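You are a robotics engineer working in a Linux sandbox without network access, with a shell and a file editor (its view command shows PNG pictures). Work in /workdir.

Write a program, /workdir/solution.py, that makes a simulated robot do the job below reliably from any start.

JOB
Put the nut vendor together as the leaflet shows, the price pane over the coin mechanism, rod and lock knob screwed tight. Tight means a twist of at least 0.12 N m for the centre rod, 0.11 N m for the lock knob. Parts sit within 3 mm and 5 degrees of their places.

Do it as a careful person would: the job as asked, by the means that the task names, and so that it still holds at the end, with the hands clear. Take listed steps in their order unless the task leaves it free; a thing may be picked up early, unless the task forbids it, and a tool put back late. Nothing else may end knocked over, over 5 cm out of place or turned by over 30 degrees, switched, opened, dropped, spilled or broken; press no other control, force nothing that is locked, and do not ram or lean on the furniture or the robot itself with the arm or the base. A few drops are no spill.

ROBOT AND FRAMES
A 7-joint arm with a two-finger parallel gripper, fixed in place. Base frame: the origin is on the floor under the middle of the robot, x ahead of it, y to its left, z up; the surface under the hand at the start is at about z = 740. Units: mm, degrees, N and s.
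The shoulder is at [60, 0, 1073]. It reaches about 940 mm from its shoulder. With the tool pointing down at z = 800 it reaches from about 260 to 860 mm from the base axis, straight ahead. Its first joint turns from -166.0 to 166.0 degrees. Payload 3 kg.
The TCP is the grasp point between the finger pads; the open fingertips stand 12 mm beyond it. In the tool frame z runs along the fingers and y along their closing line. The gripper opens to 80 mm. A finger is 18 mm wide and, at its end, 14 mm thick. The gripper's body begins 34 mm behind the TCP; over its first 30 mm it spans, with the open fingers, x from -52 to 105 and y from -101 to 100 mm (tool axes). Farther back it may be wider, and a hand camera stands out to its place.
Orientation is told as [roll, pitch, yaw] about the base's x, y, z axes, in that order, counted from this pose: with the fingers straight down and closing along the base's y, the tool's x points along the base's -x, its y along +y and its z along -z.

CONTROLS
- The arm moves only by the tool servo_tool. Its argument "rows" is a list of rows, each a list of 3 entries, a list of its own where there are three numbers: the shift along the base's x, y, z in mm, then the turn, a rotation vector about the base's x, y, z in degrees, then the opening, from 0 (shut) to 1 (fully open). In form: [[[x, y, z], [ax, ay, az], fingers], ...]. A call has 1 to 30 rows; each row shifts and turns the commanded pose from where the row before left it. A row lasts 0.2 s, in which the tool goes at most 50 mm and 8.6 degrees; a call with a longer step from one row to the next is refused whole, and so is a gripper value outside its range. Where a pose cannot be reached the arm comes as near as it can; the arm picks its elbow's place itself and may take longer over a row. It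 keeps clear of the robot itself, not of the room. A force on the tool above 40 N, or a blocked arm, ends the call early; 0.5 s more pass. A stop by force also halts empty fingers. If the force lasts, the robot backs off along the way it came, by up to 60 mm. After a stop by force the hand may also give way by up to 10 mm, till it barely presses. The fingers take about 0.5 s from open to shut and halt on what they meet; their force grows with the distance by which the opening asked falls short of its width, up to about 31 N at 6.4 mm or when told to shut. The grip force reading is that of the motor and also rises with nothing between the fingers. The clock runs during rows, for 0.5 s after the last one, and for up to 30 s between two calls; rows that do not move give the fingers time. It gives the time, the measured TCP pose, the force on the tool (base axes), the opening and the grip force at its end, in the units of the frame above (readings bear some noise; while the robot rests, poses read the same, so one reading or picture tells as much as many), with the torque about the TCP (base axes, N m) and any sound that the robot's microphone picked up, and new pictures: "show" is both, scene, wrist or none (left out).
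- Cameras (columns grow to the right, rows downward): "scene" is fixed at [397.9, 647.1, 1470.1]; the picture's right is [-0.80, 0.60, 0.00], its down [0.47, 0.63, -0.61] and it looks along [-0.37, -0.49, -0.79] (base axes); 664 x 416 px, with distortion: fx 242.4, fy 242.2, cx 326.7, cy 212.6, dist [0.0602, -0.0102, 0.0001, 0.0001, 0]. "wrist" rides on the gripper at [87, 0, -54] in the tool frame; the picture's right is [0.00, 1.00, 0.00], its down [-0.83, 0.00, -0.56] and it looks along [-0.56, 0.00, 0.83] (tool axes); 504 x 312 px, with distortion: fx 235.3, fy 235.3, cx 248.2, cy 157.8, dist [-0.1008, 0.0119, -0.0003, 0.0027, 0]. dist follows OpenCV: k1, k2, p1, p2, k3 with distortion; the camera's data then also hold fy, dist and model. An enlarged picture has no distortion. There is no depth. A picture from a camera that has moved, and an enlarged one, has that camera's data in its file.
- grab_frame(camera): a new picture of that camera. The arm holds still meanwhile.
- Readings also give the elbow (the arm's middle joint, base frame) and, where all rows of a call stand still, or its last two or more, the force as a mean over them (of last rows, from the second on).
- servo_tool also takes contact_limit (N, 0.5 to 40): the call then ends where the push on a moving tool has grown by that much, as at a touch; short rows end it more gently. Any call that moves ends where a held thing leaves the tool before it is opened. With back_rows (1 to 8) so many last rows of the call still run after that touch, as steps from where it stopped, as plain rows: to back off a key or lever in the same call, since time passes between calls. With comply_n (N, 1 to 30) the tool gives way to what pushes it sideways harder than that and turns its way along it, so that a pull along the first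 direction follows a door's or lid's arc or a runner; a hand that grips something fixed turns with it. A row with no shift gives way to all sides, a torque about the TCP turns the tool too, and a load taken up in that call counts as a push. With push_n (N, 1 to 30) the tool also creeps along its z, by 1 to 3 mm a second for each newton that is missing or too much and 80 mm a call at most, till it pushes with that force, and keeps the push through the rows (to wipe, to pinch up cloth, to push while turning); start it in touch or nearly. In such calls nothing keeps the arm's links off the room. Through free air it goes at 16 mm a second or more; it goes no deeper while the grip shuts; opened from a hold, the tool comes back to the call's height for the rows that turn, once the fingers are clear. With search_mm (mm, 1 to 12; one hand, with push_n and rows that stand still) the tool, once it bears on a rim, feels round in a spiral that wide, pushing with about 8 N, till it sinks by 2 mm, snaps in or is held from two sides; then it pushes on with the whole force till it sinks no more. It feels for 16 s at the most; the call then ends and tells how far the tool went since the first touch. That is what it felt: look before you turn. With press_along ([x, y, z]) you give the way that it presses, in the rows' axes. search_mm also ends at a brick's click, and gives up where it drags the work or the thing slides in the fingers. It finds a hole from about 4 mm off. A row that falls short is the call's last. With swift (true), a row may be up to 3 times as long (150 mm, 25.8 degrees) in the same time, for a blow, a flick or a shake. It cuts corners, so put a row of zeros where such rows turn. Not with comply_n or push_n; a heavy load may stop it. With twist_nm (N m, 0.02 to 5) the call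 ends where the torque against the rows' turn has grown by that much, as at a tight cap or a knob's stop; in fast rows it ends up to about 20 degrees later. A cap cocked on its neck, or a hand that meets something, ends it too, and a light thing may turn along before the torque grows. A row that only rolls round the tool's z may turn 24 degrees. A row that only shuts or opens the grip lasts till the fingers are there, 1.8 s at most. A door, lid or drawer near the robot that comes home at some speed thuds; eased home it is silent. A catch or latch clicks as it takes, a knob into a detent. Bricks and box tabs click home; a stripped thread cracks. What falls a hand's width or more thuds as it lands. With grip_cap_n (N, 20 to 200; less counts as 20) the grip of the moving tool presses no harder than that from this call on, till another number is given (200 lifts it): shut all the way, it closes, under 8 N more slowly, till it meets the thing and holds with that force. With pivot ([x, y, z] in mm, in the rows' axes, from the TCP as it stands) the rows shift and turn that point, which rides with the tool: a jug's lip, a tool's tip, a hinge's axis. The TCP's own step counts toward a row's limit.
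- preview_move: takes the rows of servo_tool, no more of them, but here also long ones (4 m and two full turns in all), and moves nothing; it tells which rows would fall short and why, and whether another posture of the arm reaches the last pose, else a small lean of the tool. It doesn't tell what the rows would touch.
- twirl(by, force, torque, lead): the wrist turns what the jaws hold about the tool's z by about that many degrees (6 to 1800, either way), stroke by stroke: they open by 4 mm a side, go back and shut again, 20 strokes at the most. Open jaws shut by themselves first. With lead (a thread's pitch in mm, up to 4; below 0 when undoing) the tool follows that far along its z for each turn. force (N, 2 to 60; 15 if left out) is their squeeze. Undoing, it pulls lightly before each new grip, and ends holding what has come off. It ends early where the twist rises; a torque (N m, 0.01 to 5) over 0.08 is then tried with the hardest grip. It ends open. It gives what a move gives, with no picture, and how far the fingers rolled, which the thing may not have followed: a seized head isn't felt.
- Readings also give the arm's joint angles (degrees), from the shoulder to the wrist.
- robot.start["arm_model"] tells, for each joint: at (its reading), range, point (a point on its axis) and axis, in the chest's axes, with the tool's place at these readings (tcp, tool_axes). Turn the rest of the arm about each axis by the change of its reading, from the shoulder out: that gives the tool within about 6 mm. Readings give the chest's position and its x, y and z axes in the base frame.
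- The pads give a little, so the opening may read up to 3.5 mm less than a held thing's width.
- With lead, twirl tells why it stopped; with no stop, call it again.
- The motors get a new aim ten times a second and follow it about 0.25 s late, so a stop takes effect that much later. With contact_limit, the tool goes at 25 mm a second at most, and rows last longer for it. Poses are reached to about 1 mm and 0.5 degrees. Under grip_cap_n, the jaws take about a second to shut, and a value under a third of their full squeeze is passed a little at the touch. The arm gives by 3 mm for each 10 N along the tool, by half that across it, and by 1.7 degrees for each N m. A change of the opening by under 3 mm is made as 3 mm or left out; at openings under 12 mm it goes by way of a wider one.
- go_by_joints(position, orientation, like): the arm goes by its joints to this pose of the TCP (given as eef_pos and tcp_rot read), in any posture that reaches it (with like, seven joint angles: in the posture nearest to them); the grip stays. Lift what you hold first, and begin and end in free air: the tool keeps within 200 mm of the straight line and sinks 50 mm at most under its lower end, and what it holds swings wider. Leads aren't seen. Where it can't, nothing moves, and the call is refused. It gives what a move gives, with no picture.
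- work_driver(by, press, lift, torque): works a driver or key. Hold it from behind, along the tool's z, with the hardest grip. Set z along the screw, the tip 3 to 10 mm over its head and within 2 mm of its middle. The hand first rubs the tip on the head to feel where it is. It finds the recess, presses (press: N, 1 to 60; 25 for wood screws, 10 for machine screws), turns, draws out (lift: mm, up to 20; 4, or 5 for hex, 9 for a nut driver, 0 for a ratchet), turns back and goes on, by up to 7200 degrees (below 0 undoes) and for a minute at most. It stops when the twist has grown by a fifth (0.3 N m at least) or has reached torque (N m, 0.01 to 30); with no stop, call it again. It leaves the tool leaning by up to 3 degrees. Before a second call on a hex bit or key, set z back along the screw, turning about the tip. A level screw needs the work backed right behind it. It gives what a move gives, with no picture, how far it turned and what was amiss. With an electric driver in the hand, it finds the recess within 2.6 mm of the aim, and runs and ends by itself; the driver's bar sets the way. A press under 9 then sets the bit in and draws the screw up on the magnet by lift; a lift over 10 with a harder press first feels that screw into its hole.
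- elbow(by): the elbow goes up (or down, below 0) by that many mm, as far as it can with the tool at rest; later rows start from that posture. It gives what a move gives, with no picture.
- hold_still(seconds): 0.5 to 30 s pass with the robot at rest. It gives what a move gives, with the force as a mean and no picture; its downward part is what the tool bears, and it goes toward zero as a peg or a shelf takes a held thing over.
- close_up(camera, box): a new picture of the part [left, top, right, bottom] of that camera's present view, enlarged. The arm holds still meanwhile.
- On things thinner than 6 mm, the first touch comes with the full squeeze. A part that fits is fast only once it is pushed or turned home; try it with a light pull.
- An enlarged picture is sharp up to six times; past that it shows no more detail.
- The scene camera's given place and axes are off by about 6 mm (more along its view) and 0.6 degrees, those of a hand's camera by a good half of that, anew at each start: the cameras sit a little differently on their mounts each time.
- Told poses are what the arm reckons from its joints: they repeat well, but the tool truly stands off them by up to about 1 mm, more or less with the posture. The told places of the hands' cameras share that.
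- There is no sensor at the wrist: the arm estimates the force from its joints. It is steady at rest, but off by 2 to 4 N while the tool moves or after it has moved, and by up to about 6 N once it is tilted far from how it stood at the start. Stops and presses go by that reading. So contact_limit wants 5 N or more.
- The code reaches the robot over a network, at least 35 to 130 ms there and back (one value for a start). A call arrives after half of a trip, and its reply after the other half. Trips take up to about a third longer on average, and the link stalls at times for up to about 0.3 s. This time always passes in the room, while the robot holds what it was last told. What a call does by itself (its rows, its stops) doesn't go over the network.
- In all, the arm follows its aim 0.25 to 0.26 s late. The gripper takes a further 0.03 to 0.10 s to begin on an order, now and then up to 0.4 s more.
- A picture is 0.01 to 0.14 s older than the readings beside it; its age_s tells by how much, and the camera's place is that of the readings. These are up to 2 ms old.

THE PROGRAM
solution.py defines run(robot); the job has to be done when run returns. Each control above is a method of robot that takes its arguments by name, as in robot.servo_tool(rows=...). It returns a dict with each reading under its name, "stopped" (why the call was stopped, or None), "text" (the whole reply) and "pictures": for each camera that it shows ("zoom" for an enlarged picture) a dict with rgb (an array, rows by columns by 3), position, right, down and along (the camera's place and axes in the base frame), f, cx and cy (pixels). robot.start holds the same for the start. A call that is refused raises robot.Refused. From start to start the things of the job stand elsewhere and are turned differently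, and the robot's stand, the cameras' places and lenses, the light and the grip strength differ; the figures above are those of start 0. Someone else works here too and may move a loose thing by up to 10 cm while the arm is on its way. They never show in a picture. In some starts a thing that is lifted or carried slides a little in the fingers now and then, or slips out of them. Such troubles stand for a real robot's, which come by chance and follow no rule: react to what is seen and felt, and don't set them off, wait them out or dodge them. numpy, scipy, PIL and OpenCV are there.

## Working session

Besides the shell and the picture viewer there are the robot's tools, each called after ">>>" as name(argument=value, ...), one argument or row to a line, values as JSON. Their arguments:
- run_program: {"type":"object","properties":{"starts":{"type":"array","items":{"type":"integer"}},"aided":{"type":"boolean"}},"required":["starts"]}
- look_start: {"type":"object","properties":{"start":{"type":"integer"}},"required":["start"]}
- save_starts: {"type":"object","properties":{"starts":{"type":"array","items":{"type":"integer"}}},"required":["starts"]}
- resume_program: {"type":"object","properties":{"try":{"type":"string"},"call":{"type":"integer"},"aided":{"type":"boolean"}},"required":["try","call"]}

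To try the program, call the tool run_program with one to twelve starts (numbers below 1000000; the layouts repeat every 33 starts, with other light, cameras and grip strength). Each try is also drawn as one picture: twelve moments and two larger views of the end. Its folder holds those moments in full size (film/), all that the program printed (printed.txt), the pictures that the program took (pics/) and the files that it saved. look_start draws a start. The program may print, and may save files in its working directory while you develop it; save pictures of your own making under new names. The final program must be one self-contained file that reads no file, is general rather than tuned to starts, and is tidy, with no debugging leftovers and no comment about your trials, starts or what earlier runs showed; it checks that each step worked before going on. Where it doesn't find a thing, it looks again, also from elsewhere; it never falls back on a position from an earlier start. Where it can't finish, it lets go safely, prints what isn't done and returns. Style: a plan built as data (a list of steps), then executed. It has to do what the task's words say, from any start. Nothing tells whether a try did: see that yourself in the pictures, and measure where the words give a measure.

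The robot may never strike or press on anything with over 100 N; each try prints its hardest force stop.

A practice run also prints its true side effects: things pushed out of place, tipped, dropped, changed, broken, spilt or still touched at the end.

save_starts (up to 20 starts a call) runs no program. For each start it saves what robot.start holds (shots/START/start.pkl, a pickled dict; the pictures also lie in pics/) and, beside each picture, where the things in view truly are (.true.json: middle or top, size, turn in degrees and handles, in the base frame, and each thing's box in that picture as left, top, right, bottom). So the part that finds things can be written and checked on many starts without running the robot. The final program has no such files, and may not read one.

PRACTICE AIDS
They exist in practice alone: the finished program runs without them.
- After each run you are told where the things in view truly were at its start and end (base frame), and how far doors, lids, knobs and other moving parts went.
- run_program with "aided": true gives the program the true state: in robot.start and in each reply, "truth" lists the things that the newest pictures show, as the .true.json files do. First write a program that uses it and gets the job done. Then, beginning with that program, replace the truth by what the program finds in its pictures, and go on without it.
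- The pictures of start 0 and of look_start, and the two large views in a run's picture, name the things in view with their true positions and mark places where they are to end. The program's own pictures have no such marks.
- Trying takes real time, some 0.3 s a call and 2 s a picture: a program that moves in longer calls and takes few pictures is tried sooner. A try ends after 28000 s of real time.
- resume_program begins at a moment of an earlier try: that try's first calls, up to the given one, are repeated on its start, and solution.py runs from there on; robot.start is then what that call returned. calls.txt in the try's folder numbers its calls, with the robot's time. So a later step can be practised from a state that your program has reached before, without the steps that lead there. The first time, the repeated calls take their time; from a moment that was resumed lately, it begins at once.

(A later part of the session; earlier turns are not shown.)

View /workdir/tmp/m.png

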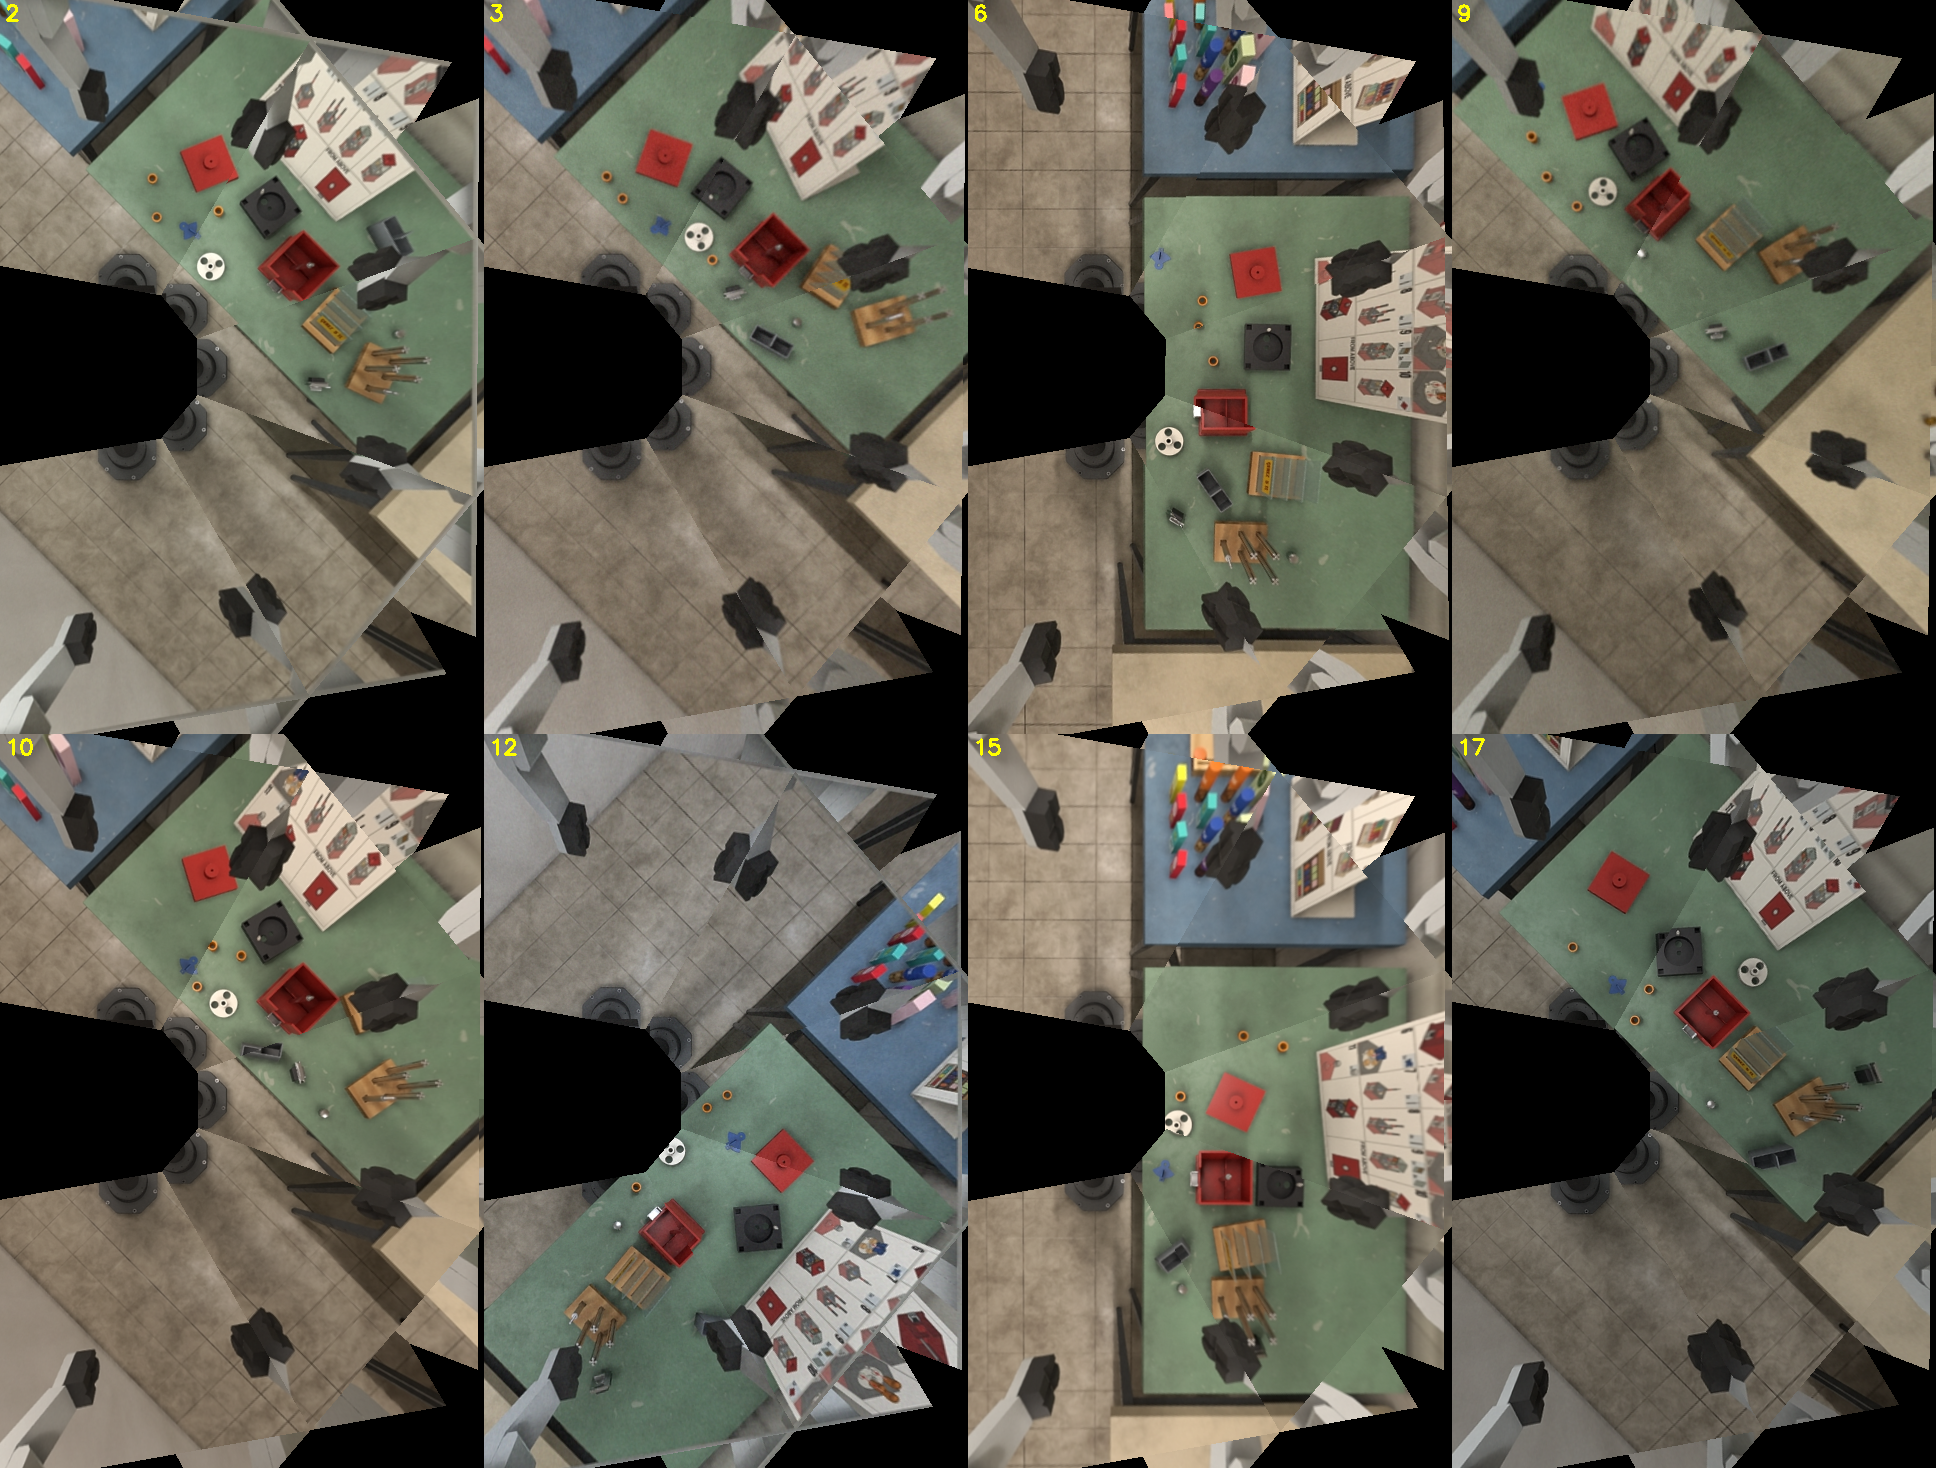

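```bash
cd /workdir; ls; ls dev runs
```

```text
__pycache__
dev
pics
runs
shots
solution.py
start0
tmp
tools_mont.py
dev:
__pycache__
core.py
mk.py
p1_geom.py
p2_vision.py
p4_arm.py
vl.py
xl.py

runs:
002_start1
003_start7
004_start7
005_start7
006_start7
007_start7
008_start5
009_start5
010_start10
010_start12
010_start15
010_start17
010_start2
010_start3
010_start6
010_start9
```

```bash
cd /workdir; cat dev/p1_geom.py dev/p2_vision.py
```

```text
import itertools
from collections import namedtuple

import cv2
import numpy as np
from scipy.spatial.transform import Rotation

TABLE = 740.0
UP = np.array([0.0, 0.0, 1.0])


# ---------------------------------------------------------------- poses

def pose(x=0.0, y=0.0, z=0.0, yaw=0.0):
    c, s = np.cos(np.radians(yaw)), np.sin(np.radians(yaw))
    return np.array([[c, -s, 0, x], [s, c, 0, y], [0, 0, 1, z], [0, 0, 0, 1.0]])


def frame(rot=np.eye(3), at=(0, 0, 0)):
    T = np.eye(4)
    T[:3, :3], T[:3, 3] = rot, at
    return T


def turn(vector):
    return Rotation.from_rotvec(np.asarray(vector, float), degrees=True).as_matrix()


def turn_between(A, B):
    """Rotation vector (degrees, base axes) that takes pose A's axes to pose B's."""
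    return Rotation.from_matrix(B[:3, :3] @ A[:3, :3].T).as_rotvec(degrees=True)


def inv(T):
    return frame(T[:3, :3].T, -T[:3, :3].T @ T[:3, 3])


def apply(T, points):
    return np.asarray(points, float) @ T[:3, :3].T + T[:3, 3]


def shifted(T, by):
    return frame(T[:3, :3], T[:3, 3] + by)


def nudged(T, step, about):
    """T shifted by step[:3] and turned by step[3:] (degrees) about a point."""
    R = turn(step[3:])
    return frame(R @ T[:3, :3], about + R @ (T[:3, 3] - about) + step[:3])


def yaw_of(T):
    return np.degrees(np.arctan2(T[1, 0] - T[0, 1], T[0, 0] + T[1, 1]))


def lean_of(T):
    return np.degrees(np.arccos(np.clip(T[2, 2], -1, 1)))


def wrap(angle, period=360.0):
    return (angle + period / 2) % period - period / 2


def norm(v):
    return np.linalg.norm(v, axis=-1)


def unit(v):
    return v / np.maximum(norm(v), 1e-9)[..., None]


# ---------------------------------------------------------------- shapes

class Prism:
    """An upright prism, round or with a convex outline; a hole if cut."""

    def __init__(self, z0, z1, outline=None, centre=None, radius=None, cut=False, edges="tbs"):
        self.z0, self.z1, self.cut, self.edges = z0, z1, cut, edges
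        self.outline, self.centre, self.radius = outline, centre, radius
        if outline is not None:
            side = unit(np.roll(outline, -1, 0) - outline)
            self.normals = np.c_[side[:, 1], -side[:, 0]]
            self.offsets = (self.normals * outline).sum(1)
            low, high = outline.min(0), outline.max(0)
        else:
            low, high = centre - radius, centre + radius
        self.low, self.high = np.r_[low, z0], np.r_[high, z1]

    def holds(self, p):
        inside = (p[:, 2] >= self.z0) & (p[:, 2] <= self.z1)
        q = p[inside, :2]
        if self.outline is None:
            inside[inside] = ((q - self.centre) ** 2).sum(1) <= self.radius ** 2
        else:
            inside[inside] = (q @ self.normals.T <= self.offsets).all(1)
        return inside

    def samples(self, gap):
        """Points and directions along the top (t), bottom (b) and upright (s) edges."""
        def line(a, b):
            n = int(norm(b - a) / gap + 0.937)
            share = (np.arange(n) + 0.5)[:, None] / max(n, 1)
            return np.c_[a + share * (b - a), np.tile(unit(b - a), (n, 1))]

        out = [np.zeros((0, 6))]
        for z in [z for key, z in (("t", self.z1), ("b", self.z0)) if key in self.edges]:
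            if self.outline is None:
                n = max(16, int(2 * np.pi * self.radius / gap + 0.437))
                a = (np.arange(n) + 0.5) * 2 * np.pi / n
                ring = self.centre + self.radius * np.c_[np.cos(a), np.sin(a)]
                out.append(np.c_[ring, np.full(n, z), -np.sin(a), np.cos(a), np.zeros(n)])
            else:
                out += [line(np.r_[a, z], np.r_[b, z]) for a, b in zip(self.outline, np.roll(self.outline, -1, 0))]
        if self.outline is not None and "s" in self.edges:
            out += [line(np.r_[a, self.z0], np.r_[a, self.z1]) for a in self.outline]
        return np.vstack(out)


def block(x0, x1, y0, y1, z0, z1, **more):
    (x0, x1), (y0, y1) = sorted((x0, x1)), sorted((y0, y1))
    return Prism(z0, z1, outline=np.array([[x0, y0], [x1, y0], [x1, y1], [x0, y1]], float), **more)


def square(side, z0, z1, x=0.0, y=0.0, **more):
    return block(x - side / 2, x + side / 2, y - side / 2, y + side / 2, z0, z1, **more)


def disc(diameter, z0, z1, x=0.0, y=0.0, **more):
    return Prism(z0, z1, centre=np.array([x, y], float), radius=diameter / 2, **more)


class Shape:
    """Prisms added and cut in their order, with the outer edges that a picture can show."""

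    def __init__(self, prisms, gap=2.0, clear=False):
        self.prisms, self.gap, self.clear = prisms, gap, clear
        solid = [p for p in prisms if not p.cut]
        self.low, self.high = np.min([p.low for p in solid], 0), np.max([p.high for p in solid], 0)
        self.middle = (self.low + self.high) / 2
        self.corners = np.array(list(itertools.product(*zip(self.low, self.high))))
        rows = np.vstack([p.samples(gap) for p in prisms])
        p, t = rows[:, :3], rows[:, 3:]
        a = unit(np.cross(t, np.where(np.abs(t[:, 2:]) > 0.5, [0.8, 0.6, 0], UP)))
        angles = np.radians(np.arange(16) * 22.5 + 11)[:, None, None]
        ring = np.cos(angles) * a + np.sin(angles) * np.cross(t, a)
        filled = self.holds((p + 0.2 * ring).reshape(-1, 3)).reshape(16, -1)
        self.kept = (filled.sum(0) > 0) & (filled.sum(0) < 7)
        outward = -unit((ring * filled[..., None]).sum(0))
        self.points, self.tangents, self.outward = p[self.kept], t[self.kept], outward[self.kept]

    def holds(self, p):
        inside = np.zeros(len(p), bool)
        for prism in self.prisms:
            inside[prism.holds(p)] = not prism.cut
        return inside

    def edges_from(self, eye):
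        """The edges, with the flanks of round pieces as seen from the eye (own axes)."""
        out = [np.c_[self.points, self.tangents, self.outward]]
        for c in self.prisms:
            if c.outline is None and not c.cut and "s" in c.edges:
                d = eye[:2] - c.centre
                if norm(d) > 2 * c.radius:
                    n = int((c.z1 - c.z0) / self.gap + 0.937)
                    z = c.z0 + (np.arange(n) + 0.5) / n * (c.z1 - c.z0)
                    for side in (-1, 1):
                        a = np.arctan2(d[1], d[0]) + side * np.arccos(c.radius / norm(d))
                        r = np.array([np.cos(a), np.sin(a)])
                        out.append(np.c_[np.tile(c.centre + c.radius * r, (n, 1)), z, np.tile(np.r_[UP, r, 0], (n, 1))])
        out = np.vstack(out)
        return out[:, :3], out[:, 3:6], out[:, 6:]

    def hides(self, points, eye):
        """Which of the points this shape hides from the eye (own axes)."""
        hidden = np.zeros(len(points), bool)
        ray = unit(eye - points)
        ray[np.abs(ray) < 1e-9] = 1e-9
        a, b = (self.low - points) / ray, (self.high - points) / ray
        near = np.maximum(np.minimum(a, b).max(1), 0)
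        far = np.minimum(np.maximum(a, b).min(1), norm(eye - points))
        through = np.flatnonzero(far > near)
        if len(through) and not self.clear:
            steps = np.r_[0.1, 0.5, 1.0, np.arange(1.8, (far - near)[through].max(), 1.6)]
            along = near[through, None] + steps
            rows, cols = np.nonzero(along < far[through, None])
            hit = self.holds(points[through[rows]] + along[rows, cols, None] * ray[through[rows]])
            hidden[through[rows[hit]]] = True
        return hidden


# ---------------------------------------------------------------- pictures and fitting

class View:
    """A picture without distortion, its camera's pose, and the things that hide others in it."""

    def __init__(self, picture, mount=np.eye(4), screens=()):
        self.rgb, self.f = picture["rgb"], picture["f"]
        self.centre = np.array([picture["cx"], picture["cy"]]) - 0.5
        axes = np.array([picture["right"], picture["down"], picture["along"]]).T
        self.told = frame(Rotation.from_matrix(axes).as_matrix(), picture["position"])
        self.pose = self.told @ mount
        self.size = np.array(self.rgb.shape[1::-1])
        self.screens = list(screens)
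        self.smooth = cv2.GaussianBlur(self.rgb.astype(np.float32), (0, 0), 0.7)

    @property
    def eye(self):
        return self.pose[:3, 3]

    def project(self, points):
        q = (points - self.eye) @ self.pose[:3, :3]
        return q[..., :2] / np.maximum(q[..., 2:], 1.0) * self.f + self.centre

    def ground(self, pixels, z):
        """Where the pixels' rays meet the level z."""
        pixels = np.asarray(pixels, float)
        ray = np.concatenate([(pixels - self.centre) / self.f, np.ones(pixels.shape[:-1] + (1,))], -1) @ self.pose[:3, :3].T
        return self.eye + ray * (z - self.eye[2]) / np.minimum(ray[..., 2:], -1e-3)

    def within(self, pixels, margin=3):
        return ((pixels > margin) & (pixels < self.size - 1 - margin)).all(-1)

    def scale(self, point):
        """Pixels to a millimetre at that point."""
        return self.f / max((point - self.eye) @ self.pose[:3, 2], 1.0)

    def colours(self, pixels):
        flat = pixels.reshape(len(pixels), -1, 2).astype(np.float32)
        got = cv2.remap(self.smooth, flat, None, cv2.INTER_CUBIC, borderMode=cv2.BORDER_REPLICATE)
        return got.reshape(pixels.shape[:-1] + (3,))

    def hidden(self, points, others=()):
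        out = np.zeros(len(points), bool)
        for shape, T in [*others, *self.screens]:
            out |= shape.hides(apply(inv(T), points), apply(inv(T), self.eye))
        return out

    def visible(self, shape, T, others=(), margin=3):
        """The shape's edge points and directions (own axes) that this view shows."""
        p, t, outward = shape.edges_from(apply(inv(T), self.eye))
        keep = self.within(self.project(apply(T, p)), margin)
        keep &= norm(np.cross(unit(apply(inv(T), self.eye) - p), t)) > 0.2
        keep[keep] = ~self.hidden(apply(T, p[keep] + 0.15 * outward[keep]), [(shape, T), *others])
        return p[keep], t[keep]

    def lines(self, T, p, t):
        """Pixels of edge points and the unit normals of their edges in the picture."""
        at = self.project(apply(T, p))
        along = unit(self.project(apply(T, p + 0.1 * t)) - at)
        return at, np.c_[-along[:, 1], along[:, 0]]

    def edges_near(self, at, normal, reach):
        """For each point, the offset to the likeliest edge along its normal, and that edge's strength."""
        steps = np.arange(-reach - 1.5, reach + 1.6, 0.5)
        along = np.c_[normal[:, 1], -normal[:, 0]]
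        grid = at[:, None] + steps[:, None] * normal[:, None]
        strip = np.mean([self.colours(grid + k * along[:, None]) for k in (-1.5, 0, 1.5)], 0)
        slope = norm(strip[:, 2:] - strip[:, :-2])
        steps = steps[2:-2]
        left, mid, right = slope[:, :-2], slope[:, 1:-1], slope[:, 2:]
        strength = np.clip((mid - 1.5) / (mid + 5.0), 0, 1) * ((mid >= left) & (mid > right))
        best = np.argmax(strength * np.exp(-0.5 * (steps / (0.8 * reach)) ** 2), 1)
        pick = np.arange(len(at)), best
        bend = np.minimum(left[pick] - 2 * mid[pick] + right[pick], -1e-6)
        return steps[best] + np.clip(0.25 * (left[pick] - right[pick]) / bend, -0.5, 0.5), strength[pick]

    def responses(self, spread):
        """For eight edge directions, how clearly such an edge runs within `spread` pixels."""
        gx, gy = (cv2.Sobel(self.smooth, -1, *d, ksize=3) / 8 for d in ((1, 0), (0, 1)))
        slopes = [norm(gx * np.cos(a) + gy * np.sin(a)) for a in np.arange(8) * np.pi / 8]
        size = 2 * int(spread) + 1
        kernel = cv2.getStructuringElement(cv2.MORPH_ELLIPSE, (size, size))
        out = []
        for k, slope in enumerate(slopes):
            clean = np.maximum(slope - 1.5 * slopes[k - 4] - 1.5, 0).astype(np.float32)
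            out.append(cv2.GaussianBlur(cv2.dilate(clean / (clean + 5), kernel), (0, 0), 0.5 + 0.5 * spread))
        return np.array(out)


def scan(view, shape, T, span, yaws=(0,), others=(), count=14, keep=1):
    """Tries level shifts up to `span` and the given turns; gives the best (score, pose) pairs."""
    about = apply(T, shape.middle)
    grid = np.linspace(-span, span, 2 * count + 1)
    shifts = np.array([(x, y, 0) for x in grid for y in grid])
    maps = view.responses(0.6 * span / count * view.scale(about))
    found = []
    for yaw in yaws:
        turned = nudged(T, np.array([0, 0, 0, 0, 0, yaw]), apply(T, (0, 0, 0)))
        p, t = view.visible(shape, turned, others)
        if len(p) < 12:
            continue
        p, t = p[::1 + len(p) // 220], t[::1 + len(p) // 220]
        normal = view.lines(turned, p, t)[1]
        bins = np.round(np.arctan2(normal[:, 1], normal[:, 0]) * 8 / np.pi).astype(int) % 8
        at = view.project(apply(turned, p) + shifts[:, None])
        u, v = np.clip(np.round(at), 0, view.size - 1).astype(int).transpose(2, 0, 1)
        score = np.where(view.within(at, 0), maps[bins, v, u], 0.1).mean(1)
        found.append((float(score.max()), shifted(turned, shifts[score.argmax()])))
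    return sorted(found, key=lambda pair: -pair[0])[:keep]


def adjust(items, slack, values, reaches):
    """Finds the values that draw shapes' edges onto the edges in pictures.

    items: (view, shape, place, others), where place(values) is the shape's pose.
    slack: how far each value is expected to lie from zero.
    Gives the values and, for each item, the numbers of edge points that fit and that are in view.
    """
    stiff = np.diag(1 / np.maximum(np.asarray(slack, float), 1e-3) ** 2)
    for k, reach in enumerate(reaches):
        if k in (0, 2):
            seen = [view.visible(shape, place(values), others) for view, shape, place, others in items]
        counts = np.array([len(p) for p, _ in seen])
        if counts.sum() < 10:
            return values, 0 * counts, counts
        rows, errors, strengths = [], [], []
        for (view, _, place, _), (p, t) in zip(items, seen):
            if len(p):
                at, normal = view.lines(place(values), p, t)
                offset, strength = view.edges_near(at, normal, reach)
                moved = [view.project(apply(place(values + step), p)) for step in 0.01 * np.eye(len(values))]
                rows.append(((np.array(moved) - at) * normal).sum(-1).T / 0.01)
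                errors.append(offset)
                strengths.append(strength)
        J, error, strength = np.vstack(rows), np.concatenate(errors), np.concatenate(strengths)
        trust = strength * np.repeat(np.minimum(1.0, 60 / np.maximum(counts, 1)), counts) / 0.35 ** 2
        step = np.zeros(len(values))
        for width in (1.5 * reach, 1.0 * reach, 0.7 * reach, 0.7 * reach):
            w = trust * np.clip(1 - ((error - J @ step) / width) ** 2, 0, 1) ** 2
            step = np.linalg.solve(J.T @ (J * w[:, None]) + stiff, J.T @ (w * error) - stiff @ values)
        values = values + step
    good = (np.abs(error - J @ step) < 0.9) & (strength > 0.2)
    return values, np.array([part.sum() for part in np.split(good, np.cumsum(counts)[:-1])]), counts


Fit = namedtuple("Fit", "pose share points")


def fit(views, shape, prior, slack, others=(), start=None, about=None, axes=np.eye(3), reaches=(6, 4, 2.5, 1.5, 1.5)):
    """The shape's pose in the views, and the share of its visible edge points that lie on edges.

    slack: the expected error of `prior`, as shifts (mm) and turns (degrees)
    along `axes` about the shape's point `about`. The search begins at `start`.
    """
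    about = shape.middle if about is None else about
    pivot = apply(prior, about)

    def place(values):
        return nudged(prior, np.r_[axes @ values[:3], axes @ values[3:]], pivot)

    start = prior if start is None else start
    values = np.r_[(apply(start, about) - pivot) @ axes, turn_between(prior, start) @ axes]
    values, good, counts = adjust([(view, shape, place, others) for view in views], slack, values, reaches)
    return Fit(place(values), good.sum() / max(counts.sum(), 1), int(counts.sum()))
```

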